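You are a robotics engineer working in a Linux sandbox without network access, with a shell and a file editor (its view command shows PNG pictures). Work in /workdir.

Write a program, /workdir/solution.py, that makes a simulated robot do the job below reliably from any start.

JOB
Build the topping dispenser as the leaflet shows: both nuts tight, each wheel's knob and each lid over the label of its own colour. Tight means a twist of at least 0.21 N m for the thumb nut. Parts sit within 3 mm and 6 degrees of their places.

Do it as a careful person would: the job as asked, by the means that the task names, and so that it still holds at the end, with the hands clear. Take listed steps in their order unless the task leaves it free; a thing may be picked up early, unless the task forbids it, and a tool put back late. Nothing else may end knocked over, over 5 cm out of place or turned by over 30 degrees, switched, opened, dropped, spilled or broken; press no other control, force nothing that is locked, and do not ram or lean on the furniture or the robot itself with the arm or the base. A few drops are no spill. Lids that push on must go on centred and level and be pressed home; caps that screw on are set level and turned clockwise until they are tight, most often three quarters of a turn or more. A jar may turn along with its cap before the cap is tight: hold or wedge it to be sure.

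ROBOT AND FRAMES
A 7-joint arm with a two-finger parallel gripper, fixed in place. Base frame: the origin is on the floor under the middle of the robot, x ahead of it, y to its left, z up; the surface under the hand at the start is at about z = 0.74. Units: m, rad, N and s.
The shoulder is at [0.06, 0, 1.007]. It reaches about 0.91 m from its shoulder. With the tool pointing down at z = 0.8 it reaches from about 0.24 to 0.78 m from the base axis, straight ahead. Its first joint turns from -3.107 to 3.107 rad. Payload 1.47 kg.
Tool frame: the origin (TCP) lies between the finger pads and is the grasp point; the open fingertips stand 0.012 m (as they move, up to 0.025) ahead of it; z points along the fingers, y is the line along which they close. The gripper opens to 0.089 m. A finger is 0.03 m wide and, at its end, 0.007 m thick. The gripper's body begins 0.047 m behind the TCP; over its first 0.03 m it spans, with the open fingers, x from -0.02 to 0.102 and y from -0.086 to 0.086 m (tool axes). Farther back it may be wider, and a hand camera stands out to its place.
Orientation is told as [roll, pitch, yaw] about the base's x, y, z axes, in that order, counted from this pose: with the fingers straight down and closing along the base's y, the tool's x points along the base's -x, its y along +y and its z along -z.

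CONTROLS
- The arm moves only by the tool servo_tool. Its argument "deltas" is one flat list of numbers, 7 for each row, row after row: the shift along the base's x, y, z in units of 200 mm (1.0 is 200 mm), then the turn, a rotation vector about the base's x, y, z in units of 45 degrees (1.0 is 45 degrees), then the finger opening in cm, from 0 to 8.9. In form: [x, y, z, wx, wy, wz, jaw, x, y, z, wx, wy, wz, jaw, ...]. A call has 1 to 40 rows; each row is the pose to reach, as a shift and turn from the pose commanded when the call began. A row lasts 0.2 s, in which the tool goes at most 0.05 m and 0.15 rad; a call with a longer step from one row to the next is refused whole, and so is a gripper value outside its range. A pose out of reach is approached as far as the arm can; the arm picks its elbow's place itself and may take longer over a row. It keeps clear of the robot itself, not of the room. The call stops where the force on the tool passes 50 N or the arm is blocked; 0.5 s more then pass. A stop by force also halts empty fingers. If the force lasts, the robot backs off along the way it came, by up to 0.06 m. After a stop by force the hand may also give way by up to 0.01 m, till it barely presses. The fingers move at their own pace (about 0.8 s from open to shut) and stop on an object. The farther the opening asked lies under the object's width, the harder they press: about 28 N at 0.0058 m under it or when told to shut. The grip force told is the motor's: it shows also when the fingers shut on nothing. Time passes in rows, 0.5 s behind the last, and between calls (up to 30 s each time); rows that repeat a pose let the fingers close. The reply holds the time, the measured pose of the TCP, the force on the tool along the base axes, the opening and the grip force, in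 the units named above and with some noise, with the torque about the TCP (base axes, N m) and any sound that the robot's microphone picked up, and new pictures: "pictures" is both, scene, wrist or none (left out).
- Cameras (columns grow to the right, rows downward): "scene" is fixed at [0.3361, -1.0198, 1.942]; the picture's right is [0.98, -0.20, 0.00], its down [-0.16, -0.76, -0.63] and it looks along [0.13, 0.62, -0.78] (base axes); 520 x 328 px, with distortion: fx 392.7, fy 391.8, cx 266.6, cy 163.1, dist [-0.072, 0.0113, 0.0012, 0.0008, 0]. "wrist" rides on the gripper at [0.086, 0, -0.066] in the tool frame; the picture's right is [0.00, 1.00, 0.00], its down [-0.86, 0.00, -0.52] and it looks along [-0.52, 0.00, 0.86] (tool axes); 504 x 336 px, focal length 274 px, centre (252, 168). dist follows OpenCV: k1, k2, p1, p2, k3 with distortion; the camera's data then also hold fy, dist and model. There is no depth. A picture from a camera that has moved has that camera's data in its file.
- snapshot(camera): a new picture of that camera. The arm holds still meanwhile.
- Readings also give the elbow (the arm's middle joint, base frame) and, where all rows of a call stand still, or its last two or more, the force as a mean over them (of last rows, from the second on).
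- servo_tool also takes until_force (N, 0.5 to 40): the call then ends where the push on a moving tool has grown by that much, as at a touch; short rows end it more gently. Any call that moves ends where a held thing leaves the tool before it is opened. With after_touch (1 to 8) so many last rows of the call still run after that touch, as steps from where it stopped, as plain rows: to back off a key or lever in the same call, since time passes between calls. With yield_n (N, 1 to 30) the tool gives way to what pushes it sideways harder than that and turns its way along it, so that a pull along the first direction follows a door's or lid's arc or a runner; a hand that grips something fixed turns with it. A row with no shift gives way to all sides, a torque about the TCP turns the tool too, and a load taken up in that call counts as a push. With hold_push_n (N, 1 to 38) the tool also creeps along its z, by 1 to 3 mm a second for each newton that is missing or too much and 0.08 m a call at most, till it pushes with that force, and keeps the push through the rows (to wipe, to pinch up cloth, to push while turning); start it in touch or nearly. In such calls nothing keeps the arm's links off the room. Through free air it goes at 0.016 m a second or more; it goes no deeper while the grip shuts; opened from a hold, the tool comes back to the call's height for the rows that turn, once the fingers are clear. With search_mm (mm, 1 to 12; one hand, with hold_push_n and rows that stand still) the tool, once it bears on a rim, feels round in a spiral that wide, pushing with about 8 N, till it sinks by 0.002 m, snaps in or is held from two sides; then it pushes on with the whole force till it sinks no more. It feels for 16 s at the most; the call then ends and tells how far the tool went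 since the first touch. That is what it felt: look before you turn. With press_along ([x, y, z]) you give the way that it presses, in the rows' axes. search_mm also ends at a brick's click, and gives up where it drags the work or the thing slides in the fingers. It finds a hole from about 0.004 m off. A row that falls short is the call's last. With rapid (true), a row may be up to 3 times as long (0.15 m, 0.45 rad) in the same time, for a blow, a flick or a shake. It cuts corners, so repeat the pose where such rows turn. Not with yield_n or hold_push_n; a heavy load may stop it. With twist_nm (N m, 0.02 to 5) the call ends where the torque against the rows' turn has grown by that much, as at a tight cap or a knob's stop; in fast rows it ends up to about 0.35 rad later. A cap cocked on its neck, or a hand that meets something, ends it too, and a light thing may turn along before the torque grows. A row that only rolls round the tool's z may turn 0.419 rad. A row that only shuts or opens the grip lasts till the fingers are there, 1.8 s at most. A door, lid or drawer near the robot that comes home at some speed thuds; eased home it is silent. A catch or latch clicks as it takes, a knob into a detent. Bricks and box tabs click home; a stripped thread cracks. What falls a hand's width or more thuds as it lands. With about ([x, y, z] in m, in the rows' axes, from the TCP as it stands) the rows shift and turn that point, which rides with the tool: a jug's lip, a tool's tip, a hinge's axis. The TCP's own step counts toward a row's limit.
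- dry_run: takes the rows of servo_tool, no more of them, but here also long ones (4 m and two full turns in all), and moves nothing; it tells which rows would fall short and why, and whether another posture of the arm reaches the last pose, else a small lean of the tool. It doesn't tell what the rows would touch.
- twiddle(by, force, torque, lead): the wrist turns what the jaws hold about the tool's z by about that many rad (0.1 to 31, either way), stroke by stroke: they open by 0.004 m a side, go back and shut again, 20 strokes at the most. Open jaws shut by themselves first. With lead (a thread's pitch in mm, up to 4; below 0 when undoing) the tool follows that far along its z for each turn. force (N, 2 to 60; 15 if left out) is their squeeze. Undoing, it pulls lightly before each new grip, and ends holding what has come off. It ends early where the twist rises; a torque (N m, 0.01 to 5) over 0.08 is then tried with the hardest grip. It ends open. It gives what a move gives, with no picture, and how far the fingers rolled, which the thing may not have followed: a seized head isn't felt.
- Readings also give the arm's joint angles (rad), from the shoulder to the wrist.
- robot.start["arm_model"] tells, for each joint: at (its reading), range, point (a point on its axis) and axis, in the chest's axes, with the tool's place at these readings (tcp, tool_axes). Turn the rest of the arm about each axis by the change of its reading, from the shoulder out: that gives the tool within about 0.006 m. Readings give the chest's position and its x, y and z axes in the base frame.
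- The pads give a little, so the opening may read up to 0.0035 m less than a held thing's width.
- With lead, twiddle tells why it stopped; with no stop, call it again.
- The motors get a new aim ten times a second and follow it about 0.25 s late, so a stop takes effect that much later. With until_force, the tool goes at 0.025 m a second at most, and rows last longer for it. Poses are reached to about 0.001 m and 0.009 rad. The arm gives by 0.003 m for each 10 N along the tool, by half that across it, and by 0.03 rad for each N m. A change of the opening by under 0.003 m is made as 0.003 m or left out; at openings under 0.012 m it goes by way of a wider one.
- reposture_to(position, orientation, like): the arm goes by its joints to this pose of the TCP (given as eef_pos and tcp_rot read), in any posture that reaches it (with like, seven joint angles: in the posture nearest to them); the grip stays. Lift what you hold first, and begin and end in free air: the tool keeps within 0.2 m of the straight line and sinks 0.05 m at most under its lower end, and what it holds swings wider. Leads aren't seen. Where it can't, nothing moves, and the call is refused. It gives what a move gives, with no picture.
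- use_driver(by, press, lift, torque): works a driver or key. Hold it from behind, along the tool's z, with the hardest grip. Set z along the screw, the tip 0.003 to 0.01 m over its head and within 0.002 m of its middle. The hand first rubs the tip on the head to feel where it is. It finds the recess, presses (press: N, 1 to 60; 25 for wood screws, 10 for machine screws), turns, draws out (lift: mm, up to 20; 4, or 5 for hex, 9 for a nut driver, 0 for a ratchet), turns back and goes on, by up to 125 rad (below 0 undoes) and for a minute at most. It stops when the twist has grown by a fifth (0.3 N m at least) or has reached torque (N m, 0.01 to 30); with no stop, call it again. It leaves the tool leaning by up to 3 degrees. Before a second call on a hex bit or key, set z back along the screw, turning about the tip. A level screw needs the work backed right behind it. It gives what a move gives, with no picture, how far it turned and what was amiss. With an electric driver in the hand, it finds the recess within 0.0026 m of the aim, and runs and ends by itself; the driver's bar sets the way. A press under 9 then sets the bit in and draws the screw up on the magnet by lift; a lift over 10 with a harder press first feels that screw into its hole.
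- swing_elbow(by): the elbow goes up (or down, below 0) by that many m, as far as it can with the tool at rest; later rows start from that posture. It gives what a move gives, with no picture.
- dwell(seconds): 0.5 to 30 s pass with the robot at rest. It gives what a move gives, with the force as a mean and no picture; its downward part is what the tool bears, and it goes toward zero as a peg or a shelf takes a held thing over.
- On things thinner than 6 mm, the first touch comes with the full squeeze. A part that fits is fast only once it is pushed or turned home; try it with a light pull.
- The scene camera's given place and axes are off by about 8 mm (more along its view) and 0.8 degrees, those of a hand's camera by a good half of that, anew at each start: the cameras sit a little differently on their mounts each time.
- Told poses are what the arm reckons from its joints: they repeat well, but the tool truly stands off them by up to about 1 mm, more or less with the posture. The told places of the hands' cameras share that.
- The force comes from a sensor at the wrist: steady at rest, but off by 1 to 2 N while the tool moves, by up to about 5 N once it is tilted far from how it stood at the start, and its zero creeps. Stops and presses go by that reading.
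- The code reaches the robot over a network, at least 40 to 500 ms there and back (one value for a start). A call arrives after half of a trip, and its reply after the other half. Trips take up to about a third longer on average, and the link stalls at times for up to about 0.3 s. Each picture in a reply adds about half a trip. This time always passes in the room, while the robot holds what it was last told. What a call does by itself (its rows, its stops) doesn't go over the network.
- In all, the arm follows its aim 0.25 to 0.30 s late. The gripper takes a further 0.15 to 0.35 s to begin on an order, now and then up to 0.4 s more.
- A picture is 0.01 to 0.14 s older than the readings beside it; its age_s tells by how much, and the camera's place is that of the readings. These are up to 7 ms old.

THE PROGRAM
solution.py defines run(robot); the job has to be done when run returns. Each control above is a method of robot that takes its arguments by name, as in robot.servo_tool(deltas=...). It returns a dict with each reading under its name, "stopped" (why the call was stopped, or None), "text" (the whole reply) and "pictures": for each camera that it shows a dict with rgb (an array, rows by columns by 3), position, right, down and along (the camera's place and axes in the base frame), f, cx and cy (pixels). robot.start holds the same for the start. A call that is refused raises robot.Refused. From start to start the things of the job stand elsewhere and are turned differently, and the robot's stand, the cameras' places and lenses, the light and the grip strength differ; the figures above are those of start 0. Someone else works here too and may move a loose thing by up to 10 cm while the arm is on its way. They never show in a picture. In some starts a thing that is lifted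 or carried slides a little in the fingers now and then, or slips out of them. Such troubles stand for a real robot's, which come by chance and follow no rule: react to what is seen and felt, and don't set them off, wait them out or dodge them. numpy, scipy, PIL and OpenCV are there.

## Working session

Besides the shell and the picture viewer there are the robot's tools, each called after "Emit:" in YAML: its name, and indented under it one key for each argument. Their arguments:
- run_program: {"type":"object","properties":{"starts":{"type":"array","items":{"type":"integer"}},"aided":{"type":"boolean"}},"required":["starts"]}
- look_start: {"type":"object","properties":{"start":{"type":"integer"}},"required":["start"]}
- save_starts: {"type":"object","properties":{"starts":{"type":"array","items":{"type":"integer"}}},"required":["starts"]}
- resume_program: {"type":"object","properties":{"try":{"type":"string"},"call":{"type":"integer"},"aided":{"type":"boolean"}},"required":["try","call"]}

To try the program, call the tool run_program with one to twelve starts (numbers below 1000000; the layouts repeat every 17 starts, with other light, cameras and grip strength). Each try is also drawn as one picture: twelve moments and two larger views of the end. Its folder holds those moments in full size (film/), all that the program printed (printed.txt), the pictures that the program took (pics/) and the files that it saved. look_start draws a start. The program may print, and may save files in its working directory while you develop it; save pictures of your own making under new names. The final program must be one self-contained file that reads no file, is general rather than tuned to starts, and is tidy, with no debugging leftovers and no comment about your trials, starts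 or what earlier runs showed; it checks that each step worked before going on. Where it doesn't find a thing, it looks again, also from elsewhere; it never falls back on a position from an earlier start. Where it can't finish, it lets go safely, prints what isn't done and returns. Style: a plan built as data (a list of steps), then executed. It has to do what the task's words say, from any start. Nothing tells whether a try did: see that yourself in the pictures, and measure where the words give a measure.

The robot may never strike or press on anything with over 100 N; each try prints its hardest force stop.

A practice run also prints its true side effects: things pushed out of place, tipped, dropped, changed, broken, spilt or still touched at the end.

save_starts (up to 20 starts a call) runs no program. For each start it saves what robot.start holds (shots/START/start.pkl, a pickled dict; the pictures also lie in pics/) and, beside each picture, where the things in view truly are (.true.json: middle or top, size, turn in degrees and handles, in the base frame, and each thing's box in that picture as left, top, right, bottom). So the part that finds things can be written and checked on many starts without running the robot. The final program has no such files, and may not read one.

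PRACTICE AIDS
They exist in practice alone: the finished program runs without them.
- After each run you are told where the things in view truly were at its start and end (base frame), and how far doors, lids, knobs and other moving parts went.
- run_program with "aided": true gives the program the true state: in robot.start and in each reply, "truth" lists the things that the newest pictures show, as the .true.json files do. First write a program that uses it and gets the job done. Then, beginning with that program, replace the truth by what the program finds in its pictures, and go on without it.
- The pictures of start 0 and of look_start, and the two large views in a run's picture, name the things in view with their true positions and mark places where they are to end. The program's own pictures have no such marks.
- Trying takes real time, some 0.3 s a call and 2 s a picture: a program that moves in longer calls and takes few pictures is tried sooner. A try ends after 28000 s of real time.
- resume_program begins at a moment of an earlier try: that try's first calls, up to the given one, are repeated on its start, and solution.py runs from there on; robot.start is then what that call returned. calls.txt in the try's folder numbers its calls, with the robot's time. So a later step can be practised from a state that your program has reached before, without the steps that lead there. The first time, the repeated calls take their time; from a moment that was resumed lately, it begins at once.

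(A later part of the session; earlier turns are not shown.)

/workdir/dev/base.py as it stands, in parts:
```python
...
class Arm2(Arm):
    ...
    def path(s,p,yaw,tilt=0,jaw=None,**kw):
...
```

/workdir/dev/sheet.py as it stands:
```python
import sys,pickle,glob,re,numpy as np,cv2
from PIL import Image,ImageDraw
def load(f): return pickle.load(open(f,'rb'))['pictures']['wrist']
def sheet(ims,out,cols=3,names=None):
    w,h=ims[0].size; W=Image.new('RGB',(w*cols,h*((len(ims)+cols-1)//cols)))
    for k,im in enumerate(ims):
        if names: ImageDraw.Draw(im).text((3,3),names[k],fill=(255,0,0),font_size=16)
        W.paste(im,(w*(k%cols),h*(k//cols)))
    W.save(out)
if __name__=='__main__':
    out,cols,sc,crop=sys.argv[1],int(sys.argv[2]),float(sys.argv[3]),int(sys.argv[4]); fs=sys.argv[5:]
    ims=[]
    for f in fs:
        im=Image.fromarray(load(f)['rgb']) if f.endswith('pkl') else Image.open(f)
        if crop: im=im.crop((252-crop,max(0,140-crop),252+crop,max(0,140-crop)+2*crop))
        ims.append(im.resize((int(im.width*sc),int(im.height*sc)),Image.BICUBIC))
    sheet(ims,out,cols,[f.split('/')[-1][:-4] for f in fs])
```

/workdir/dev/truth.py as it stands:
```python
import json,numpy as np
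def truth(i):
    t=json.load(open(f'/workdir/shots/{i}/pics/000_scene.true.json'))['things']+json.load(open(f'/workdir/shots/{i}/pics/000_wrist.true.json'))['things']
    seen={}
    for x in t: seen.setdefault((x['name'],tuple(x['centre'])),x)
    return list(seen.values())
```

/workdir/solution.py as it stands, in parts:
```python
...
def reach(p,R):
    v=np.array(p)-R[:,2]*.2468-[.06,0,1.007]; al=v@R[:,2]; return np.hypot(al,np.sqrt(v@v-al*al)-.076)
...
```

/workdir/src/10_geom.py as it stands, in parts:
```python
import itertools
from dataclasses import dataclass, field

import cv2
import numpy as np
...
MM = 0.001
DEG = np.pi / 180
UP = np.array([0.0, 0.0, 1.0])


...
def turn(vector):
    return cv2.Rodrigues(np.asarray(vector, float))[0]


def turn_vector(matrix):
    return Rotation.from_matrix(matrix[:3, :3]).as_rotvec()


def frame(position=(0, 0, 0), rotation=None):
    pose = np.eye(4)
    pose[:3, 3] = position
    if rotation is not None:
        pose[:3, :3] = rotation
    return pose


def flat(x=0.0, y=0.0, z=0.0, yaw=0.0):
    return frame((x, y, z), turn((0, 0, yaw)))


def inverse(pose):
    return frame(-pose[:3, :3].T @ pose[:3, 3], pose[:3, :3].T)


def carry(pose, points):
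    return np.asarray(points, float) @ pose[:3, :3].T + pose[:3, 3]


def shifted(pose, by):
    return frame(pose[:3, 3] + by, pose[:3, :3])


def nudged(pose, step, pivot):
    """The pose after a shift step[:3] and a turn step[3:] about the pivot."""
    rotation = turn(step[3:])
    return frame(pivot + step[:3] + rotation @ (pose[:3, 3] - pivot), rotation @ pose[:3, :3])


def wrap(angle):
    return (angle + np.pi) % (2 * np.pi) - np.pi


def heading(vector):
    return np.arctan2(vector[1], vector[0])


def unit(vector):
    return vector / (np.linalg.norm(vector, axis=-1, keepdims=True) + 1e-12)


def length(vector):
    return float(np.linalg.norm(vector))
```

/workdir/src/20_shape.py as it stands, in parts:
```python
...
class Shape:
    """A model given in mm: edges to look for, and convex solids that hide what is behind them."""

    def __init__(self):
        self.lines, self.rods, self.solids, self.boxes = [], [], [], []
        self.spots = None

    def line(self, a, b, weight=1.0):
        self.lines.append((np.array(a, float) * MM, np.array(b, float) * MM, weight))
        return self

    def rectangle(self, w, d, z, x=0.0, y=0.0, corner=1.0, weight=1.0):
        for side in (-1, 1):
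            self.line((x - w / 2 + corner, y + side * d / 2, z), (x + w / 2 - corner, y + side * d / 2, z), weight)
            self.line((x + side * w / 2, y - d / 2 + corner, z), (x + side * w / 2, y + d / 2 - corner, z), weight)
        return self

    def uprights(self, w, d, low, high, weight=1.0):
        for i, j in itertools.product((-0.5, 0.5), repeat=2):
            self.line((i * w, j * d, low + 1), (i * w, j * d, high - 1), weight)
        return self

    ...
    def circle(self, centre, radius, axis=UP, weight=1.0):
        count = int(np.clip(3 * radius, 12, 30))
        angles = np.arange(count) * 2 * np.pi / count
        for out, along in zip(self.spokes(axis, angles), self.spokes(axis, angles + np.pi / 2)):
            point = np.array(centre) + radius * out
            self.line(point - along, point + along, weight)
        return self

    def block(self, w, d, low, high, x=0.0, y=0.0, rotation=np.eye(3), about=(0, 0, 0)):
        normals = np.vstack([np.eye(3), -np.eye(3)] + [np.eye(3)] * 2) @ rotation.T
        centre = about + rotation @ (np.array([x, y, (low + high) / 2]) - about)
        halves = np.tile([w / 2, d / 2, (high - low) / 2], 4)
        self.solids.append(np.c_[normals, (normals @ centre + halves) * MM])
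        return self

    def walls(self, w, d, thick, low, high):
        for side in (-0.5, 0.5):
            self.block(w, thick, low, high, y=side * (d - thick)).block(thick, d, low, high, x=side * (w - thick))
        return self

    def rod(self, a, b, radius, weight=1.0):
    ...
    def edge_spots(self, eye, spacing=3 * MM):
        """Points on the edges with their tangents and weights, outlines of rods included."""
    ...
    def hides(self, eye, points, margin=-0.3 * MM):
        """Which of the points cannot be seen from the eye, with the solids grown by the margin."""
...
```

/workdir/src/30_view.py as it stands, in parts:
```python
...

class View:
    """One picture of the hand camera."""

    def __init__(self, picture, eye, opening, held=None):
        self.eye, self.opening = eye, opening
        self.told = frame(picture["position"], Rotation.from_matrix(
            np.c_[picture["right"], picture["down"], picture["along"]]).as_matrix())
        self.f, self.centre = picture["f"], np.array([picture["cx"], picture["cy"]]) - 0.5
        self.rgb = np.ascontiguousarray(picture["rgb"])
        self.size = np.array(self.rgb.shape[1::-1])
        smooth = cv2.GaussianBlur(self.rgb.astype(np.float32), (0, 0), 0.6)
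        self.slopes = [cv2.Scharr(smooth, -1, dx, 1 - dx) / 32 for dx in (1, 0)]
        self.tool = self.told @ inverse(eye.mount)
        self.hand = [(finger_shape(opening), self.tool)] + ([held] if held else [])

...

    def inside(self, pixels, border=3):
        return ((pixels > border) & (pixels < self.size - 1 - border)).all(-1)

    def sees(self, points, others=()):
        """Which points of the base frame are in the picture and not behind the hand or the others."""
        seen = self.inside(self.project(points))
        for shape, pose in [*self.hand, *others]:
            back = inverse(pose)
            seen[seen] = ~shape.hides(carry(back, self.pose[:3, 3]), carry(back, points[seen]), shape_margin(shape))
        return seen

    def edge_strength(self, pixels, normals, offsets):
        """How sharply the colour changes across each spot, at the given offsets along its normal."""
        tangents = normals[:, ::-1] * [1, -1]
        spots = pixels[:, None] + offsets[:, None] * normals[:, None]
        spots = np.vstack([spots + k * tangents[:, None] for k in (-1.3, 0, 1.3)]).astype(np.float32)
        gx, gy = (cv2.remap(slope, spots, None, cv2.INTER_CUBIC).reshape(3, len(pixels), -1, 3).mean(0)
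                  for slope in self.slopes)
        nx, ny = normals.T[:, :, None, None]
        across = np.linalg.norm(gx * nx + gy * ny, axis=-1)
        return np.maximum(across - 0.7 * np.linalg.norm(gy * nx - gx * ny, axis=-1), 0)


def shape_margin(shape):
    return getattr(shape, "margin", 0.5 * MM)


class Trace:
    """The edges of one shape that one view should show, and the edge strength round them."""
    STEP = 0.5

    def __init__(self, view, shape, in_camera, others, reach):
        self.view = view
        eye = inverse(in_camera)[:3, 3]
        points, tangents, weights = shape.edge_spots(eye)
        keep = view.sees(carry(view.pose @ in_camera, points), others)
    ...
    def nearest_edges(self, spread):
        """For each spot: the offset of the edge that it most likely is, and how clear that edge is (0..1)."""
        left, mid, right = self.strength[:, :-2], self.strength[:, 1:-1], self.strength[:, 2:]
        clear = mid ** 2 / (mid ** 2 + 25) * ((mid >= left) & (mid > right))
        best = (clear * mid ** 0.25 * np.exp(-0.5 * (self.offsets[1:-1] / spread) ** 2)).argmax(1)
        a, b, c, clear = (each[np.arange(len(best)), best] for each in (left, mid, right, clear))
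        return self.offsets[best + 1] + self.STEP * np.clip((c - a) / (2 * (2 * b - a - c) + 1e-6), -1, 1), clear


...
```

View /workdir/v/a.png

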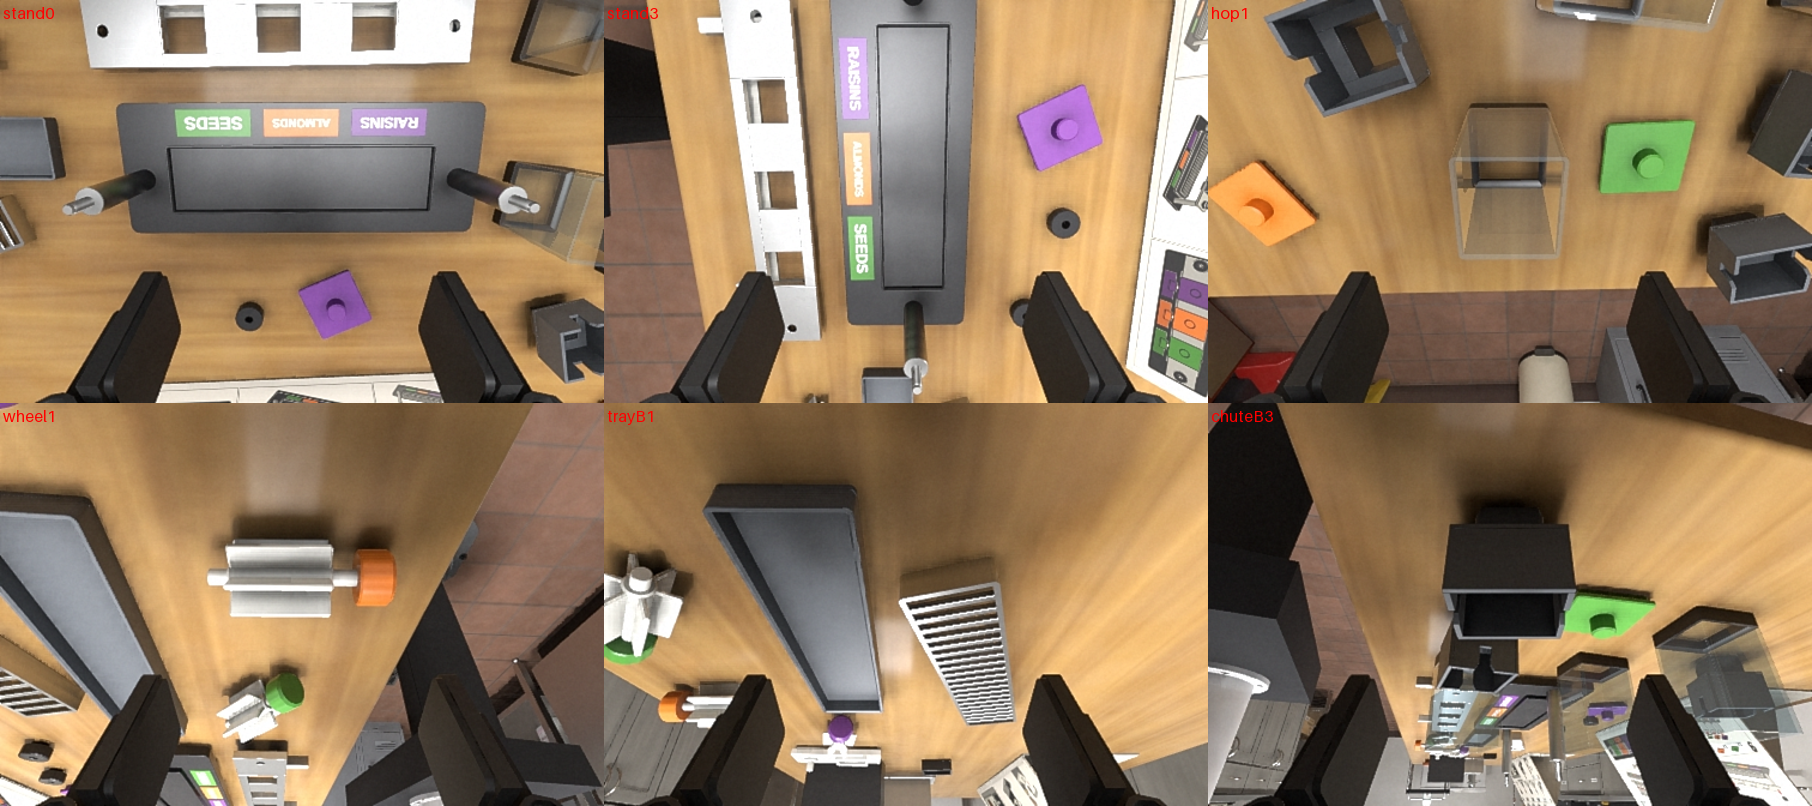

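```bash
cd /workdir && python -c "
import pickle,numpy as np,sys
sys.path.insert(0,'dev')
from truth import truth
s=pickle.load(open('shots/0/start.pkl','rb'))
print(s.keys()); print(s['arm_model']); print({k:v for k,v in s['pictures']['wrist'].items() if k!='rgb'})
for i in range(17):
    s=pickle.load(open(f'shots/{i}/start.pkl','rb'))
    far=sorted([(round(float(np.hypot(t['centre'][0]-.06,t['centre'][1])),3),t['name'].split()[-1],int((t['yaw']-np.degrees(np.arctan2(t['centre'][1],t['centre'][0]-.06))+90)%180-90)) for t in truth(i) if any(k in t['name'] for k in ['tray','chute','hopper','wheel','nut'])],reverse=True)
    print(i,s['eef_pos'],s['chest position'],[f for f in far if f[0]>.70])
print(set(t['name'] for i in range(17) for t in truth(i)))
"
```

```text
dict_keys(['stopped', 'text', 'time_s', 'eef_pos', 'tcp_rot', 'contact_force', 'torque', 'opening', 'gripper_force', 'joint angles', 'elbow', 'chest position', 'chest axes', 'pictures', 'arm_model'])
{'at': [-1.70623, -0.92136, 1.13569, 2.15129, 0.80721, 1.51983, 2.29598], 'range': [[-3.05433, 3.05433], [-2.02458, 2.05949], [-3.05433, 3.05433], [-0.05236, 3.15905], [-3.05433, 3.05433], [-1.65806, 3.10669], [-3.05433, 3.05433]], 'point': [[0.06, 0.0, 0.0], [0.06, 0.0, 0.0], [0.0915, 0.2312, 0.1772], [0.1369, 0.2115, 0.1948], [0.4079, -0.0089, 0.2308], [0.4079, -0.0089, 0.2308], [0.4583, -0.0658, 0.1338]], 'axis': [[0.0, 0.0, 1.0], [0.9908, -0.1351, 0.0], [0.1076, 0.7891, 0.6047], [0.4917, 0.4864, -0.7222], [0.6636, -0.7464, -0.051], [0.7473, 0.6645, -0.0012], [-0.0009, -0.0008, -1.0]], 'slides': [False, False, False, False, False, False, False], 'tcp': [0.4581, -0.0659, -0.016], 'tool_axes': [[-1.0, -0.0017, 0.0009], [-0.0017, 1.0, -0.0008], [-0.0009, -0.0008, -1.0]]}
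{'position': array([ 0.3716, -0.0661,  1.0563]), 'right': array([-0.0019,  1.    , -0.0018]), 'down': array([0.8565, 0.0026, 0.5162]), 'along': array([ 5.162e-01, -5.000e-04, -8.565e-01]), 'f': 274.3, 'cx': 252.0, 'cy': 168.0, 'age_s': 0.038}
0 [0.4581, -0.0658, 0.991] [0.0002, -0.0, 1.0071] [(0.79, 'lid', 3), (0.746, 'wheel', 47), (0.701, 'grate', -30)]
1 [0.3671, 0.2817, 1.0905] [0.0001, -0.0, 1.007] [(0.797, 'grate', -74), (0.76, 'chute', -85)]
2 [0.45, -0.1905, 1.0223] [0.0002, -0.0002, 1.007] [(0.771, 'lid', -43), (0.77, 'grate', -43), (0.744, 'hopper', -30)]
3 [0.408, 0.1766, 1.0267] [0.0002, 0.0, 1.0069] [(0.839, 'lid', 10), (0.749, 'wheel', -70), (0.727, 'hopper', -72)]
4 [0.4512, 0.1025, 0.9923] [-0.0001, -0.0001, 1.0072] [(0.827, 'wheel', 39), (0.763, 'grate', -37), (0.72, 'tray', -32), (0.705, 'wheel', -46)]
5 [0.3124, 0.2287, 0.9902] [0.0001, -0.0001, 1.007] [(0.791, 'hopper', -35), (0.776, 'hopper', -1), (0.767, 'grate', 14)]
6 [0.4509, 0.1073, 0.9857] [-0.0, 0.0001, 1.007] [(0.741, 'hopper', 55)]
7 [0.4353, 0.1366, 1.0144] [0.0002, 0.0001, 1.0069] [(0.844, 'lid', 62), (0.759, 'grate', 11), (0.758, 'hopper', -26), (0.753, 'lid', -60), (0.705, 'lid', -24)]
8 [0.3777, -0.1041, 1.079] [-0.0001, 0.0, 1.0069] [(0.745, 'grate', -8), (0.724, 'chute', 79), (0.707, 'hopper', 60)]
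9 [0.4338, 0.0056, 1.0832] [-0.0001, -0.0001, 1.0071] [(0.856, 'hopper', 51), (0.775, 'lid', 32), (0.729, 'lid', -9), (0.71, 'lid', 32)]
10 [0.4585, -0.0637, 1.0851] [0.0002, 0.0001, 1.0069] [(0.821, 'chute', 1), (0.788, 'hopper', 26), (0.753, 'hopper', 86)]
11 [0.4819, 0.0027, 1.017] [-0.0, 0.0001, 1.007] [(0.855, 'lid', 78), (0.801, 'hopper', 64), (0.721, 'hopper', -44)]
12 [0.194, 0.4437, 1.0695] [-0.0, -0.0001, 1.0071] [(0.813, 'hopper', 40), (0.756, 'hopper', 41), (0.704, 'lid', -6)]
13 [0.1392, -0.4362, 1.0089] [0.0001, 0.0001, 1.007] [(0.821, 'chute', -17)]
14 [0.3948, -0.2409, 1.0404] [0.0001, -0.0, 1.007] [(0.867, 'hopper', 76), (0.798, 'lid', 88), (0.765, 'grate', 22), (0.73, 'hopper', -71)]
15 [0.3841, 0.1068, 1.0862] [0.0001, 0.0002, 1.0069] [(0.771, 'hopper', -18), (0.701, 'lid', -47)]
16 [0.4537, 0.0905, 0.9877] [0.0001, -0.0001, 1.007] [(0.863, 'hopper', -89), (0.745, 'grate', -54), (0.713, 'hopper', 54), (0.712, 'hopper', 16)]
{'dispenser stand', 'purple paddle wheel', 'tray grate', 'orange hopper lid', 'bridge plate', 'green paddle wheel', 'chute', 'crumb tray', 'thumb nut', 'orange paddle wheel', 'purple hopper lid', 'green hopper lid', 'hopper'}
```

```bash
cd /workdir && python - <<'E'
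import re
s=open('src/20_shape.py').read()
s=s.replace('''    """A model given in mm: edges to look for, and convex solids that hide what is behind them."""

    def __init__(self):
        self.lines, self.rods, self.solids, self.boxes = [], [], [], []
        self.spots = None
''','''    """A model given in mm: edges to look for, solids that hide things, boxes to keep clear of, and tones."""

    def __init__(self, margin=0.5):
        self.lines, self.rods, self.solids, self.boxes, self.tones = [], [], [], [], {}
        self.margin, self.spots = margin * MM, None

    def bulk(self, w, d, low, high, x=0.0, y=0.0):
        self.boxes.append(np.array([[x, y, (low + high) / 2], [w / 2, d / 2, (high - low) / 2]]) * MM)
        return self

    def tone(self, name, xs, ys, z):
        self.tones.setdefault(name, []).extend(np.array([x, y, z]) * MM for x in xs for y in ys)
        return self
''')
open('src/20_shape.py','w').write(s)
s=open('src/30_view.py').read()
s=s.replace('shape_margin(shape))','shape.margin)').replace('''def shape_margin(shape):
    return getattr(shape, "margin", 0.5 * MM)


''','')
s=s.replace('''class View:
    """One picture of the hand camera."""
''','''def camera_pose(picture):
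    axes = np.c_[picture["right"], picture["down"], picture["along"]]
    return frame(picture["position"], Rotation.from_matrix(axes).as_matrix())


@dataclass
class Eye:
    """The hand camera: its told place on the tool, and how far it truly sits off that."""
    mount: np.ndarray
    error: np.ndarray = field(default_factory=frame)


class View:
    """One picture of the hand camera."""
''').replace('''frame(picture["position"], Rotation.from_matrix(
            np.c_[picture["right"], picture["down"], picture["along"]]).as_matrix())''','camera_pose(picture)')
s=s.replace('''    def inside(self, pixels, border=3):''','''    def rays(self, pixels):
        return np.c_[(pixels - self.centre) / self.f, np.ones(len(pixels))] @ self.pose[:3, :3].T

    def on_level(self, pixels, z):
        """Where the pixels' rays meet the level z; those that never do end far away."""
        rays = self.rays(pixels)
        return self.pose[:3, 3] + rays * ((z - self.pose[2, 3]) / np.minimum(rays[:, 2:], -1e-3))

    def inside(self, pixels, border=3):''')
s=s.replace('''    def edge_strength(self''','''    @cached_property
    def open_sight(self):
        """A picture that is 1 where the room shows and 0 where the hand does."""
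        columns, rows = np.meshgrid(*(np.arange(1.5, count, 4) for count in self.size))
        seen = self.sees(self.pose[:3, 3] + 0.5 * self.rays(np.c_[columns.ravel(), rows.ravel()]))
        return cv2.resize(seen.reshape(rows.shape).astype(np.uint8), tuple(self.size), interpolation=cv2.INTER_NEAREST)

    @cached_property
    def edges(self):
        """All edge pixels, with their tangents and how clear they are (0..1)."""
        gx, gy = self.slopes
        xx, xy, yy = (gx * gx).sum(2), (gx * gy).sum(2), (gy * gy).sum(2)
        angle, strength = np.arctan2(2 * xy, xx - yy) / 2, np.sqrt(np.hypot(xx - yy, 2 * xy))
        dx, dy = ((16 * strength * wave(angle)).astype(np.int16) for wave in (np.cos, np.sin))
        at = np.nonzero(cv2.Canny(dx, dy, 40, 60, L2gradient=True) * self.open_sight)
        return np.c_[at[1], at[0]], np.c_[-np.sin(angle[at]), np.cos(angle[at])], clearness(strength[at])

    def edge_strength(self''')
s=s.replace('''class Trace:''','''def clearness(strength):
    return strength ** 2 / (strength ** 2 + 25)


class Trace:''').replace("clear = mid ** 2 / (mid ** 2 + 25) *","clear = clearness(mid) *")
open('src/30_view.py','w').write(s)
s=open('src/10_geom.py').read()
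s=s.replace("from dataclasses import dataclass, field\n","from dataclasses import dataclass, field\nfrom functools import cached_property\n")
s=s.replace("UP = np.array([0.0, 0.0, 1.0])\n","AHEAD, LEFT, UP = np.eye(3)\nFINGERS_DOWN = np.diag([-1.0, 1.0, -1.0])\n")
open('src/10_geom.py','w').write(s)
E
cat > src/25_parts.py <<'E'
# ---------------------------------------------------------------- the parts
# A part's frame has its origin in the middle of its foot. Once the part is mounted, its x runs along
# the stand and its -y points to the front, where the labels are.

STATIONS = (-80, 0, 80)
POSTS = (-148, 148)
MIDLINE = 8


def stand_shape():
    shape = Shape().rectangle(336, 124, 14, corner=9).block(336, 124, 0, 14).bulk(336, 124, 0, 14)
    shape.rectangle(245, 61, 16, y=MIDLINE, weight=0.1).tone("dark", (-160, -125, 125, 160), (-45, 50), 14)
    for x in STATIONS:
        shape.rectangle(68, 24, 14.2, x=x, y=-44).tone(x, (x - 31, x - 10, x + 10, x + 31), (-53, -35), 14.2)
    for x in POSTS:
        shape.rod((x, MIDLINE, 17), (x, MIDLINE, 100), 10).circle((x, MIDLINE, 100), 10, weight=0.5)
        shape.rod((x, MIDLINE, 100), (x, MIDLINE, 121), 4, weight=0.5)
        shape.bulk(20, 20, 14, 100, x, MIDLINE).bulk(8, 8, 100, 122, x, MIDLINE)
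    return shape


def tray_shape():
    shape = Shape().walls(242, 58, 2, 0, 16).block(242, 58, 0, 3).bulk(242, 58, 0, 16)
    shape.rectangle(242, 58, 16, corner=4).rectangle(239, 54.3, 16, corner=3, weight=0.5)
    shape.rectangle(242, 58, 0, corner=4, weight=0.5).rectangle(237, 52, 3.5, corner=3, weight=0.5)
    return shape.tone("dark", (-100, -50, 0, 50, 100), (-12, 12), 3.5)


def grate_shape():
    shape = Shape().block(235, 51, 0, 18).bulk(235, 51, 0, 18)
    return shape.rectangle(235, 51, 18, corner=3).rectangle(235, 51, 0, corner=3, weight=0.3)


def bridge_shape():
    shape = Shape().bulk(326, 58, 0, 8).rectangle(326, 58, 8).rectangle(326, 58, 0, weight=0.5)
    for side in (-1, 1):
        shape.block(326, 10.5, 0, 8, y=side * 23.75).block(43, 58, 0, 8, x=side * 40).block(64, 58, 0, 8, x=side * 131)
    for x in STATIONS:
        shape.rectangle(37, 37, 8, x=x).rectangle(37, 37, 0, x=x, weight=0.5)
    for x in POSTS:
        shape.circle((x, 0, 8), 4.7)
    return shape


def nut_shape():
    shape = Shape().rod((0, 0, 5), (0, 0, 16), 15).bulk(30, 30, 0, 16)
    shape.circle((0, 0, 16), 15).circle((0, 0, 5), 15).circle((0, 0, 16), 4, weight=0.5)
    return shape.tone("dark", (-7, 7), (-7, 7), 16)


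def chute_shape():
    shape = Shape().walls(52, 58, 3, 22, 60).block(52, 58, 22, 25).block(35, 35, 0, 22)
    shape.bulk(52, 58, 22, 60).bulk(35, 35, 0, 22)
    for side in (-1, 1):
        shape.line((side * 26, -28, 60), (side * 26, 28, 60)).line((side * 23, -25, 60), (side * 23, 25, 60))
        shape.line((-3.5, side * 29, 41.6), (3.5, side * 29, 41.6), 0.5)
        for half in (-1, 1):
            shape.line((half * 9, side * 29, 60), (half * 25, side * 29, 60))
            shape.line((half * 9, side * 26, 60), (half * 22, side * 26, 60))
            shape.line((half * 4.5, side * 29, 42.5), (half * 4.5, side * 29, 52), 0.5)
    shape.rectangle(52, 58, 22).uprights(52, 58, 22, 60).rectangle(30, 30, 25.05, weight=0.6)
    return shape.tone("dark", (-24, 24), (-20, 0, 20), 60).tone("dark", (-19, 19), (-20, 20), 25)


def wheel_shape():
    shape = Shape().bulk(26, 16, 4, 30, y=-35).bulk(38, 48, 0, 34, y=9).bulk(8, 86, 13, 21)
    shape.rod((0, -42, 17), (0, -27, 17), 13).circle((0, -42, 17), 12.7, LEFT).circle((0, -27, 17), 13, LEFT)
    shape.rod((0, -27, 17), (0, -14.6, 17), 4).rod((0, 32.7, 17), (0, 43, 17), 4).circle((0, 43, 17), 3.7, LEFT)
    shape.rod((0, -14.6, 17), (0, 32.7, 17), 6.5, weight=0)
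    for angle in np.arange(6) * 60 * DEG:
        out, hub = np.array([np.cos(angle), 0, np.sin(angle)]), 17 * UP
        shape.line(hub + 19 * out - 13.6 * LEFT, hub + 19 * out + 31.7 * LEFT, 0.6)
        shape.block(18, 47.3, 16.5, 17.5, x=9, y=9, rotation=turn(angle * LEFT), about=hub)
        for y in (-14.6, 32.7):
            shape.line(hub + 8 * out + y * LEFT, hub + 18 * out + y * LEFT)
    return shape.tone("colour", (-5, 0, 5), (-37, -32), 30).tone("light", (-9, 9), (-5, 9, 23), 34)


def hopper_shape():
    shape = Shape().walls(59, 65, 2.5, 0, 12).walls(59, 65, 6.2, 9, 11).bulk(59, 65, 0, 98)
    shape.rectangle(59, 65, 98, corner=4).rectangle(54, 60, 98, corner=2, weight=0.6)
    shape.rectangle(59, 65, 0, corner=4).rectangle(59, 65, 12, corner=4).rectangle(46.5, 52.5, 11, corner=2)
    return shape.tone("dark", (-26, 26), (-20, 0, 20), 12).tone("dark", (-15, 15), (-29, 29), 12)


def lid_shape():
    shape = Shape().block(59, 65, 7, 10).rod((0, 0, 11), (0, 0, 25), 10).bulk(59, 65, 0, 11).bulk(20, 20, 11, 25)
    shape.rectangle(59, 65, 10, corner=3).rectangle(59, 65, 7, corner=3)
    shape.circle((0, 0, 25), 10, weight=0.6).circle((0, 0, 11.1), 10, weight=0.6)
    return shape.tone("colour", (-21, 0, 21), (-24, 24), 11).tone("colour", (-21, 21), (0,), 11)


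def fingertip(opening):
    """How far the fingertips stand ahead of the TCP; they swing on links as they close."""
    return (np.sqrt(55 ** 2 - (opening / MM / 2 - 9) ** 2) - 30) * MM


def finger_shape(opening):
    shape, half, tip = Shape(margin=1.5), opening / MM / 2, fingertip(opening) / MM
    for side in (-1, 1):
        shape.block(30, 7, tip - 25, tip, y=side * (half + 3.5)).block(30, 13, tip - 50, tip - 22, y=side * (half + 6.5))
        shape.block(32, 36, -70, tip - 46, y=side * (half + 14))
    return shape


E
cat > src/27_kinds.py <<'E'
@dataclass(eq=False)
class Kind:
    name: str
    shape: Shape
    count: int
    symmetry: int


STAND = Kind("stand", stand_shape(), 1, 1)
TRAY = Kind("crumb tray", tray_shape(), 1, 2)
GRATE = Kind("grate", grate_shape(), 1, 2)
BRIDGE = Kind("bridge plate", bridge_shape(), 1, 2)
NUT = Kind("thumb nut", nut_shape(), 2, 24)
CHUTE = Kind("chute", chute_shape(), 3, 2)
WHEEL = Kind("paddle wheel", wheel_shape(), 3, 1)
HOPPER = Kind("hopper", hopper_shape(), 3, 2)
LID = Kind("lid", lid_shape(), 3, 2)


E
cat > src/35_chart.py <<'E'
# ---------------------------------------------------------------- searching pictures for shapes

class Chart:
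    """A patch of the table from above. Edges of several views agree on the level where they truly lie."""
    CELL = 2.5 * MM
    WAYS = 8

    def __init__(self, views, low, high, table):
        self.views, self.low, self.table = views, np.array(low[:2]), table
        self.size = np.ceil((np.array(high[:2]) - self.low) / self.CELL).astype(int)
        self.layers = {}

    def places(self, cells):
        return self.low + np.asarray(cells) * self.CELL

    def warp(self, view, picture, height):
        corners = np.float32([(0, 0), (1, 0), (0, 1)])
        origin, right, down = carry(inverse(view.pose), np.c_[self.places(corners), [self.table + height] * 3])
        lens = np.array([[view.f, 0, view.centre[0]], [0, view.f, view.centre[1]], [0, 0, 1]])
        return cv2.warpPerspective(picture, lens @ np.c_[right - origin, down - origin, origin], tuple(self.size),
                                   flags=cv2.INTER_LINEAR | cv2.WARP_INVERSE_MAP)

    def trust(self, view, height):
        """How much each cell counts in this view: most where the camera looks straight down on it."""
        columns, rows = np.meshgrid(*(np.arange(count) for count in view.size))
        steep = -unit(view.rays(np.c_[columns.ravel(), rows.ravel()]))[:, 2].reshape(rows.shape)
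        return self.warp(view, np.float32(np.clip(2.5 * steep - 1.2, 0, 1) * view.open_sight), height)

    def layer(self, height):
        """For each direction, a map of how well the views bear out an edge at this height."""
        if height not in self.layers:
            total = np.zeros((self.WAYS, *self.size[::-1]), np.float32)
            weight = np.full(self.size[::-1], 0.2, np.float32)
            for view in self.views:
                trust = self.trust(view, height)
                x, y, w, h = cv2.boundingRect(np.uint8(trust > 0))
                if w and view.pose[2, 3] > self.table + height + 0.03:
                    total[:, y:y + h, x:x + w] += self.ridges(view, height, (x, y), (w, h)) * trust[y:y + h, x:x + w]
                    weight += trust
            self.layers[height] = total / weight
        return self.layers[height]

    def ridges(self, view, height, corner, size):
        pixels, tangents, clear = view.edges
        ends = [view.on_level(pixels + k * tangents, self.table + height)[:, :2] for k in (-0.3, 0.3)]
        ways = heading((ends[1] - ends[0]).T) / np.pi * self.WAYS
        marks = np.zeros((self.WAYS, *size[::-1]), np.float32)
        for end, rounded in itertools.product(ends, (np.floor(ways), np.ceil(ways))):
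            cells = np.round((end - self.low) / self.CELL).astype(int) - corner
            keep = ((cells >= 0) & (cells < size)).all(1)
            worth = clear * np.minimum(2 - 2 * np.abs(ways - rounded), 1)
            np.maximum.at(marks, (rounded[keep].astype(int) % self.WAYS, cells[keep, 1], cells[keep, 0]), worth[keep])
        lines = [np.minimum(2 * cv2.GaussianBlur(mark, (0, 0), 0.9), 1) for mark in marks]
        return np.array([line - cv2.blur(line, (11, 11)) for line in lines])

    def matches(self, shape, lying, symmetry, count):
        """The best poses for the shape, lying as given but at any place and turn, with their scores."""
        eye = carry(inverse(lying), 3 * UP)
        points, tangents, weights = shape.edge_spots(eye)
        seen = ~shape.hides(eye, points, 0.1 * MM) | ~shape.hides(eye, points + 0.6 * MM * unit(eye), 0.1 * MM)
        points, tangents = carry(lying, points), tangents @ lying[:3, :3].T
        chosen = np.flatnonzero(seen & (np.abs(tangents[:, 2]) < 0.6) & (weights >= 0.5))
        chosen = chosen[np.linspace(0, len(chosen) - 1, min(len(chosen), 70)).astype(int)]
        points, ways, weights = points[chosen], heading(tangents[chosen].T), weights[chosen] / weights[chosen].sum()
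        radius = np.linalg.norm(points[:, :2], axis=1).max()
        pad = int(radius / self.CELL) + 2
        heights = np.round(points[:, 2] / (2 * MM) + 0.01).astype(int)
        layers = {h: np.pad(self.layer(h * 2 * MM), ((0, 0), (pad, pad), (pad, pad))) for h in set(heights)}
        yaws = np.linspace(0, 2 * np.pi / symmetry, int(np.ceil(np.pi * radius / self.CELL / symmetry)), endpoint=False)
        best, best_yaw = np.zeros((2, *self.size[::-1]), np.float32)
        for yaw in yaws:
            score = np.zeros_like(best)
            cells = np.round(carry(flat(yaw=yaw), points)[:, :2] / self.CELL).astype(int) + pad
            turned = np.round((ways + yaw) / np.pi * self.WAYS).astype(int) % self.WAYS
            for (x, y), way, h, weight in zip(cells, turned, heights, weights):
                cv2.scaleAdd(layers[h][way, y:y + self.size[1], x:x + self.size[0]], weight, score, score)
            best_yaw[score > best] = yaw
            best = np.maximum(best, score)
        rows, columns = np.nonzero((best == ndimage.maximum_filter(best, 7)) & (best > 0.05))
        order = np.argsort(-best[rows, columns])[:count]
        return [(best[y, x], flat(*self.places((x, y)), self.table, best_yaw[y, x]) @ lying)
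                for y, x in zip(rows[order], columns[order])]


E
cat > dev/lib.py <<'E'
import sys,glob,pickle,time,json,re
sys.path.insert(0,'/workdir/dev')
for _f in sorted(glob.glob('/workdir/src/*.py')): exec(compile(open(_f).read(),_f,'exec'))
from PIL import Image
from sheet import sheet
from truth import truth
np.set_printoptions(precision=3,suppress=True,linewidth=200)
def draw(v,items,sc=3,crop=True,others=()):
    im=cv2.resize(v.rgb,None,fx=sc,fy=sc,interpolation=cv2.INTER_CUBIC); pts=[]
    for shape,pose in items:
        t=Trace(v,shape,inverse(v.pose)@pose,others,2)
        if not len(t.pixels): continue
        off,cl=t.nearest_edges(1.2)
        for p,o,c in zip(t.pixels,off,cl):
            q=((p+.5)*sc-.5); cv2.circle(im,tuple((q*16).astype(int)),18,(0,255,0) if abs(o)<.8 and c>.3 else (255,0,0),-1,cv2.LINE_AA,4)
        pts.append(t.pixels)
    im=Image.fromarray(im)
    if crop and pts:
        P=np.vstack(pts); c=(P.min(0)+P.max(0))/2*sc; h=max(np.ptp(P,axis=0))*sc*.62
        im=im.crop((c[0]-h,c[1]-h,c[0]+h,c[1]+h))
    return im.resize((400,400),Image.BICUBIC) if crop else im
def show(p): return f'({p[0,3]*1000:.1f},{p[1,3]*1000:.1f},{p[2,3]*1000:.1f}) yaw {heading(p[:,0])/DEG:.1f} tilt {np.arccos(np.clip(abs(p[2,2]),0,1))/DEG:.1f}'
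E
cat > dev/t_stand.py <<'E'
exec(open('/workdir/dev/lib.py').read())
for i in range(17):
    s=pickle.load(open(f'/workdir/shots/{i}/start.pkl','rb')); p=s['pictures']['wrist']
    tool=frame(s['eef_pos'],Rotation.from_euler('xyz',s['tcp_rot']).as_matrix()@FINGERS_DOWN)
    eye=Eye(inverse(tool)@camera_pose(p)); v=View(p,eye,s['opening']); t0=time.time()
    c=Chart([v],tool[:2,3]-.45,tool[:2,3]+.45,.74)
    m=c.matches(STAND.shape,frame(),1,3); T=[t for t in truth(i) if 'stand' in t['name']][0]
    print(i,T['centre'],T['yaw'],[(round(float(a),2),show(b)) for a,b in m[:2]],round(time.time()-t0,1))
E
python dev/t_stand.py
```

```text
0 [0.502, -0.001, 0.801] -80.0 [(0.19, '(503.1,-3.3,740.0) yaw -79.8 tilt 0.0'), (0.18, '(518.1,-53.3,740.0) yaw 101.0 tilt 0.0')] 0.5
1 [0.502, -0.023, 0.801] -86.0 [(0.18, '(509.6,-25.8,740.0) yaw -86.3 tilt 0.0'), (0.15, '(537.1,529.2,740.0) yaw -174.3 tilt 0.0')] 0.4
2 [0.592, -0.021, 0.801] -78.0 [(0.24, '(597.5,-18.0,740.0) yaw -78.2 tilt 0.0'), (0.17, '(372.5,-243.0,740.0) yaw 97.7 tilt 0.0')] 0.4
3 [0.571, 0.013, 0.801] -93.0 [(0.18, '(565.5,6.6,740.0) yaw -94.5 tilt 0.0'), (0.17, '(413.0,189.1,740.0) yaw -92.9 tilt 0.0')] 0.4
4 [0.448, -0.324, 0.801] -93.0 [(0.15, '(611.2,235.0,740.0) yaw -3.3 tilt 0.0'), (0.14, '(608.7,210.0,740.0) yaw -6.5 tilt 0.0')] 0.4
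5 [0.569, 0.089, 0.801] -89.0 [(0.15, '(299.9,171.2,740.0) yaw -83.1 tilt 0.0'), (0.15, '(577.4,91.2,740.0) yaw -89.6 tilt 0.0')] 0.4
6 [0.462, 0.014, 0.801] -93.0 [(0.23, '(463.4,14.8,740.0) yaw -92.9 tilt 0.0'), (0.19, '(465.9,-32.7,740.0) yaw 86.3 tilt 0.0')] 0.4
7 [0.574, 0.067, 0.801] -98.0 [(0.19, '(570.3,59.1,740.0) yaw 83.1 tilt 0.0'), (0.17, '(572.8,74.1,740.0) yaw 81.4 tilt 0.0')] 0.4
8 [0.484, 0.022, 0.801] -90.0 [(0.21, '(487.7,18.4,740.0) yaw 89.6 tilt 0.0'), (0.17, '(487.7,65.9,740.0) yaw 89.6 tilt 0.0')] 0.4
9 [0.571, 0.134, 0.801] -79.0 [(0.16, '(576.3,80.6,740.0) yaw 101.0 tilt 0.0'), (0.16, '(563.8,128.1,740.0) yaw -79.8 tilt 0.0')] 0.4
10 [0.501, -0.221, 0.801] -132.0 [(0.23, '(498.5,-223.7,740.0) yaw -131.9 tilt 0.0'), (0.16, '(468.5,-263.7,740.0) yaw 48.9 tilt 0.0')] 0.4
11 [0.555, -0.061, 0.801] -100.0 [(0.22, '(551.9,-57.3,740.0) yaw -99.4 tilt 0.0'), (0.18, '(649.4,-62.3,740.0) yaw -99.4 tilt 0.0')] 0.4
12 [0.388, 0.289, 0.801] -80.0 [(0.24, '(386.5,293.7,740.0) yaw -79.8 tilt 0.0'), (0.18, '(256.5,326.2,740.0) yaw -76.6 tilt 0.0')] 0.4
13 [0.343, -0.383, 0.801] -143.0 [(0.23, '(336.7,-393.7,740.0) yaw -143.3 tilt 0.0'), (0.15, '(219.2,-153.7,740.0) yaw 34.2 tilt 0.0')] 0.4
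14 [0.579, -0.049, 0.801] -101.0 [(0.21, '(574.8,-45.9,740.0) yaw -101.0 tilt 0.0'), (0.13, '(569.8,-100.9,740.0) yaw 79.8 tilt 0.0')] 0.4
15 [0.476, 0.024, 0.801] -100.0 [(0.27, '(471.6,21.8,740.0) yaw -99.4 tilt 0.0'), (0.18, '(469.1,-25.7,740.0) yaw 79.8 tilt 0.0')] 0.4
16 [0.588, 0.048, 0.801] -96.0 [(0.18, '(591.2,40.5,740.0) yaw -96.1 tilt 0.0'), (0.15, '(601.2,65.5,740.0) yaw 84.7 tilt 0.0')] 0.4
```

```bash
cd /workdir && cat > src/40_arm.py <<'E'
# ---------------------------------------------------------------- the arm

class Trouble(Exception):
    """A step did not work out."""


class Arm:
    """Moves the tool, and knows roughly where the arm's links are for a pose of the tool."""
    UPPER_ARM, FOREARM, FOREARM_BEND, WRIST_BACK, WRIST_SIDE = 0.2977, 0.3512, 12.75 * DEG, 0.2468, 0.076
    STRETCH, SPIN, OPEN = 0.641, 2.9, 0.089

    def __init__(self, robot):
        self.robot, self.jaw = robot, self.OPEN
        chest = frame(robot.start["chest position"], np.transpose(robot.start["chest axes"]))
        self.shoulder = carry(chest, robot.start["arm_model"]["point"][1])
        self.note(robot.start)
        self.eye = Eye(inverse(self.pose) @ camera_pose(robot.start["pictures"]["wrist"]))

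    def note(self, reply):
        self.reply, self.opening = reply, reply["opening"]
        self.pose = frame(reply["eef_pos"], Rotation.from_euler("xyz", reply["tcp_rot"]).as_matrix() @ FINGERS_DOWN)
        self.force = np.array(reply.get("mean force", reply["contact_force"]))
        return reply

    def pose_at(self, bearing, radius, z, spin, lean_x=0.0, lean_y=0.0):
        """A pose from polar figures about the shoulder. At spin 0 the camera is on the far side of the hand."""
        about = flat(*self.shoulder[:2], 0, bearing)
        return about @ frame((radius, 0, z), turn((lean_x, lean_y, 0)) @ turn((np.pi - spin) * UP) @ FINGERS_DOWN)

    def polar(self, pose):
        out = pose[:2, 3] - self.shoulder[:2]
        rotation = turn(-heading(out) * UP) @ pose[:3, :3] @ FINGERS_DOWN
        lean = unit(np.cross(UP, rotation[:, 2])) * tilt(rotation)
        spin = wrap(np.pi - heading(turn(-lean) @ rotation[:, 0]))
        return np.array([heading(out), length(out), pose[2, 3], spin, *lean[:2]])

    def links(self, poses):
        """For each pose: the wrist, the elbow, the wrist's distance from the shoulder, and the last joint's angle."""
        axis = poses[:, :3, 2]
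        forearm = poses[:, :3, 3] - self.WRIST_BACK * axis - self.shoulder
        behind = forearm.copy()
        for _ in range(4):
            side = unit(axis * (forearm * axis).sum(1, keepdims=True) - forearm)
            wrist = behind + self.WRIST_SIDE * side
            stretch = np.linalg.norm(wrist, axis=1, keepdims=True)
            out = wrist / stretch
            above = unit(UP - out * out[:, 2:])
            bend = np.arccos(np.clip((stretch ** 2 + self.FOREARM ** 2 - self.UPPER_ARM ** 2)
                                     / (2 * stretch * self.FOREARM), -1, 1))
            forearm = out * np.cos(bend + self.FOREARM_BEND) - above * np.sin(bend + self.FOREARM_BEND)
        elbow = wrist - self.FOREARM * (out * np.cos(bend) - above * np.sin(bend))
        spin = np.arctan2((side * poses[:, :3, 1]).sum(1), -(side * poses[:, :3, 0]).sum(1))
        return wrist + self.shoulder, elbow + self.shoulder, stretch[:, 0], spin

    def drawn_in(self, pose):
        """The pose, moved toward the shoulder as far as it takes to be within reach."""
        for _ in range(3):
            excess = self.links(pose[None])[2][0] - self.STRETCH - 3 * MM
            pose = shifted(pose, max(excess, 0) * unit((self.shoulder - pose[:3, 3]) * (1, 1, 0)))
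        return pose

    def arc(self, start, goal):
        """Poses round the shoulder from start to goal, a row apart."""
        a, b = self.polar(start), self.polar(goal)
        bearing, radius, z, spin, *lean = b - a
        count = max(length((bearing * max(a[1], b[1]), radius, z)) / 0.04, length((bearing - spin, *lean)) / 0.125)
        return [self.drawn_in(self.pose_at(*(a + part * (b - a)))) for part in steps(count)]

    def line(self, start, goal, step=0.03):
        shift, swing = goal[:3, 3] - start[:3, 3], turn_vector(goal[:3, :3] @ start[:3, :3].T)
        return [self.drawn_in(nudged(start, part * np.r_[shift, swing], start[:3, 3]))
                for part in steps(max(length(shift) / step, length(swing) / 0.125))]

    def rows(self, poses):
        """The rows of one call, for as many of the poses as a call takes."""
        rows = []
        for pose in poses[:40]:
            swing = turn_vector(pose[:3, :3] @ self.pose[:3, :3].T)
            if length(swing) > 2.8:
                break
            rows.append([*(pose[:3, 3] - self.pose[:3, 3]) / 0.2, *swing / (45 * DEG), min(100 * self.jaw, 8.9)])
        return np.array(rows)

    def follow(self, poses, **options):
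        """Goes through the poses. Returns why the arm stopped early, or None."""
        while poses:
            rows = self.rows(poses)
            if self.note(self.robot.servo_tool(deltas=rows.ravel().tolist(), **options))["stopped"]:
                return self.reply["stopped"]
            if not options and length(self.pose[:3, 3] - poses[len(rows) - 1][:3, 3]) > 8 * MM:
                return "the arm fell short"
            poses = poses[len(rows):]
        return None

    def move(self, poses):
        stopped = self.follow(poses)
        if stopped:
            raise Trouble(f"a move ended early: {stopped}")

    def unwind(self, pose):
        """Goes to the pose with the elbow up and the arm in one plane."""
        bearing, _, _, spin, *_ = self.polar(pose)
        angles = Rotation.from_matrix(pose[:3, :3] @ FINGERS_DOWN).as_euler("xyz")
        self.note(self.robot.reposture_to(position=pose[:3, 3].tolist(), orientation=angles.tolist(),
                                          like=[float(bearing), -0.2, 0.0, 1.9, 0.0, 1.44, float(spin)]))

    def look(self, held=None):
        return View(self.robot.snapshot(camera="wrist")["pictures"]["wrist"], self.eye, self.opening, held)


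E
cat >> src/10_geom.py <<'E'
def tilt(pose):
    return float(np.arctan2(length(pose[:2, 2]), pose[2, 2]))


def steps(count):
    """Even fractions that end at 1, at least so many."""
    count = max(1, int(np.ceil(count)))
    return np.arange(1, count + 1) / count


E
cat > dev/wrap.py <<'E'


# ================= dev only
import pickle, time, traceback
np.set_printoptions(precision=3, suppress=True, linewidth=200)
LOG = []
def show(p): return f'({p[0,3]*1000:.1f},{p[1,3]*1000:.1f},{p[2,3]*1000:.1f}) yaw {heading(p[:,0])/DEG:.1f} tilt {min(tilt(p),np.pi-tilt(p))/DEG:.1f}'
def _pack(r):
    r = dict(r)
    r['pictures'] = {k: {**p, 'rgb': cv2.imencode('.png', p['rgb'])[1]} for k, p in (r.get('pictures') or {}).items()}
    return r
class Rec:
    def __init__(s, robot):
        s.r = robot; s.start = robot.start; s.Refused = robot.Refused; s.n = 0; s.t0 = time.time(); s.npic = 0
        LOG.append(dict(n=0, name='start', kw={}, reply=_pack(robot.start), t=0, dt=0))
    def __getattr__(s, name):
        def call(**kw):
            t = time.time(); s.n += 1
            r = getattr(s.r, name)(**kw)
            LOG.append(dict(n=s.n, name=name, kw=kw, reply=_pack(r), t=t - s.t0, dt=time.time() - t))
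            return r
        return call
def save_log(): pickle.dump(LOG, open('log.pkl', 'wb'))
_run = run
def run(robot):
    global REC
    REC = Rec(robot); del LOG[1:]
    try: _run(REC)
    except Exception: traceback.print_exc(file=__import__('sys').stdout)
    finally:
        save_log()
        print('calls', REC.n, 'wall', round(time.time() - REC.t0), 'in calls', round(sum(l['dt'] for l in LOG)), 'in pictures', round(sum(l['dt'] for l in LOG if l['name'] == 'snapshot')), sum(l['name'] == 'snapshot' for l in LOG))
E
cat > dev/t4.py <<'E'
def aimed(arm, point, distance, spin, nod):
    b = heading(point - arm.shoulder)
    R = arm.pose_at(b, 0, 0, spin)[:3, :3] @ turn(nod * LEFT)
    return frame(point - R @ carry(arm.eye.mount, distance * unit(np.array([0, -0.15, 1]))), R)
def run(robot):
    arm = Arm(robot)
    T = [t for t in robot.start['truth'] if 'stand' in t['name']][0]; c = np.array(T['centre']); c[2] = .78
    b, r, z, *_ = arm.polar(arm.pose)
    arm.move(arm.line(arm.pose, shifted(arm.pose, (1.08 - z) * UP)))
    arm.unwind(arm.pose_at(b, r, 1.08, np.pi / 2))
    b0 = heading(c - arm.shoulder)
    def visit(goal):
        arm.move(arm.arc(arm.pose, goal)); v = arm.look()
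        w, e, st, sp = arm.links(goal[None])
        print(show(goal), 'err', (v.tool[:3, 3] - goal[:3, 3]) * 1000, 'settle', (v.tool[:3, 3] - arm.pose[:3, 3]) * 1000, turn_vector(v.tool @ inverse(arm.pose)) / DEG, arm.reply['joint angles'], sp, arm.reply['elbow'], e)
    for way in (1, -1):
        for k in range(6):
            visit(arm.pose_at(b0 + way * (-70 + 23 * k) * DEG, .56, 1.05, way * np.pi / 2) @ frame(rotation=turn(12 * DEG * LEFT)))
    for spin, nod, d in [(-150, 0, .3), (-90, 25, .3), (-40, -10, .27), (10, 20, .26), (80, 0, .25), (150, 20, .28)]:
        visit(aimed(arm, c, d, spin * DEG, nod * DEG))
    print(robot.dry_run(deltas=[0,0,0.1,0,0,0,8.9, 3,0,0,0,0,0,8.9]))
    print(robot.dry_run(deltas=[0,0,0.1,0,0,0,8.9]))
E
cat > dev/build.sh <<'E'
#!/bin/bash
# build.sh            -> final solution.py ; build.sh a.py b.py -> with dev files appended
cd /workdir; cat src/*.py "$@" > solution.py; python -m py_compile solution.py && rm -rf __pycache__ && wc -l solution.py
E
chmod +x dev/build.sh; dev/build.sh dev/t4.py dev/wrap.py
```

```text
708 solution.py
```

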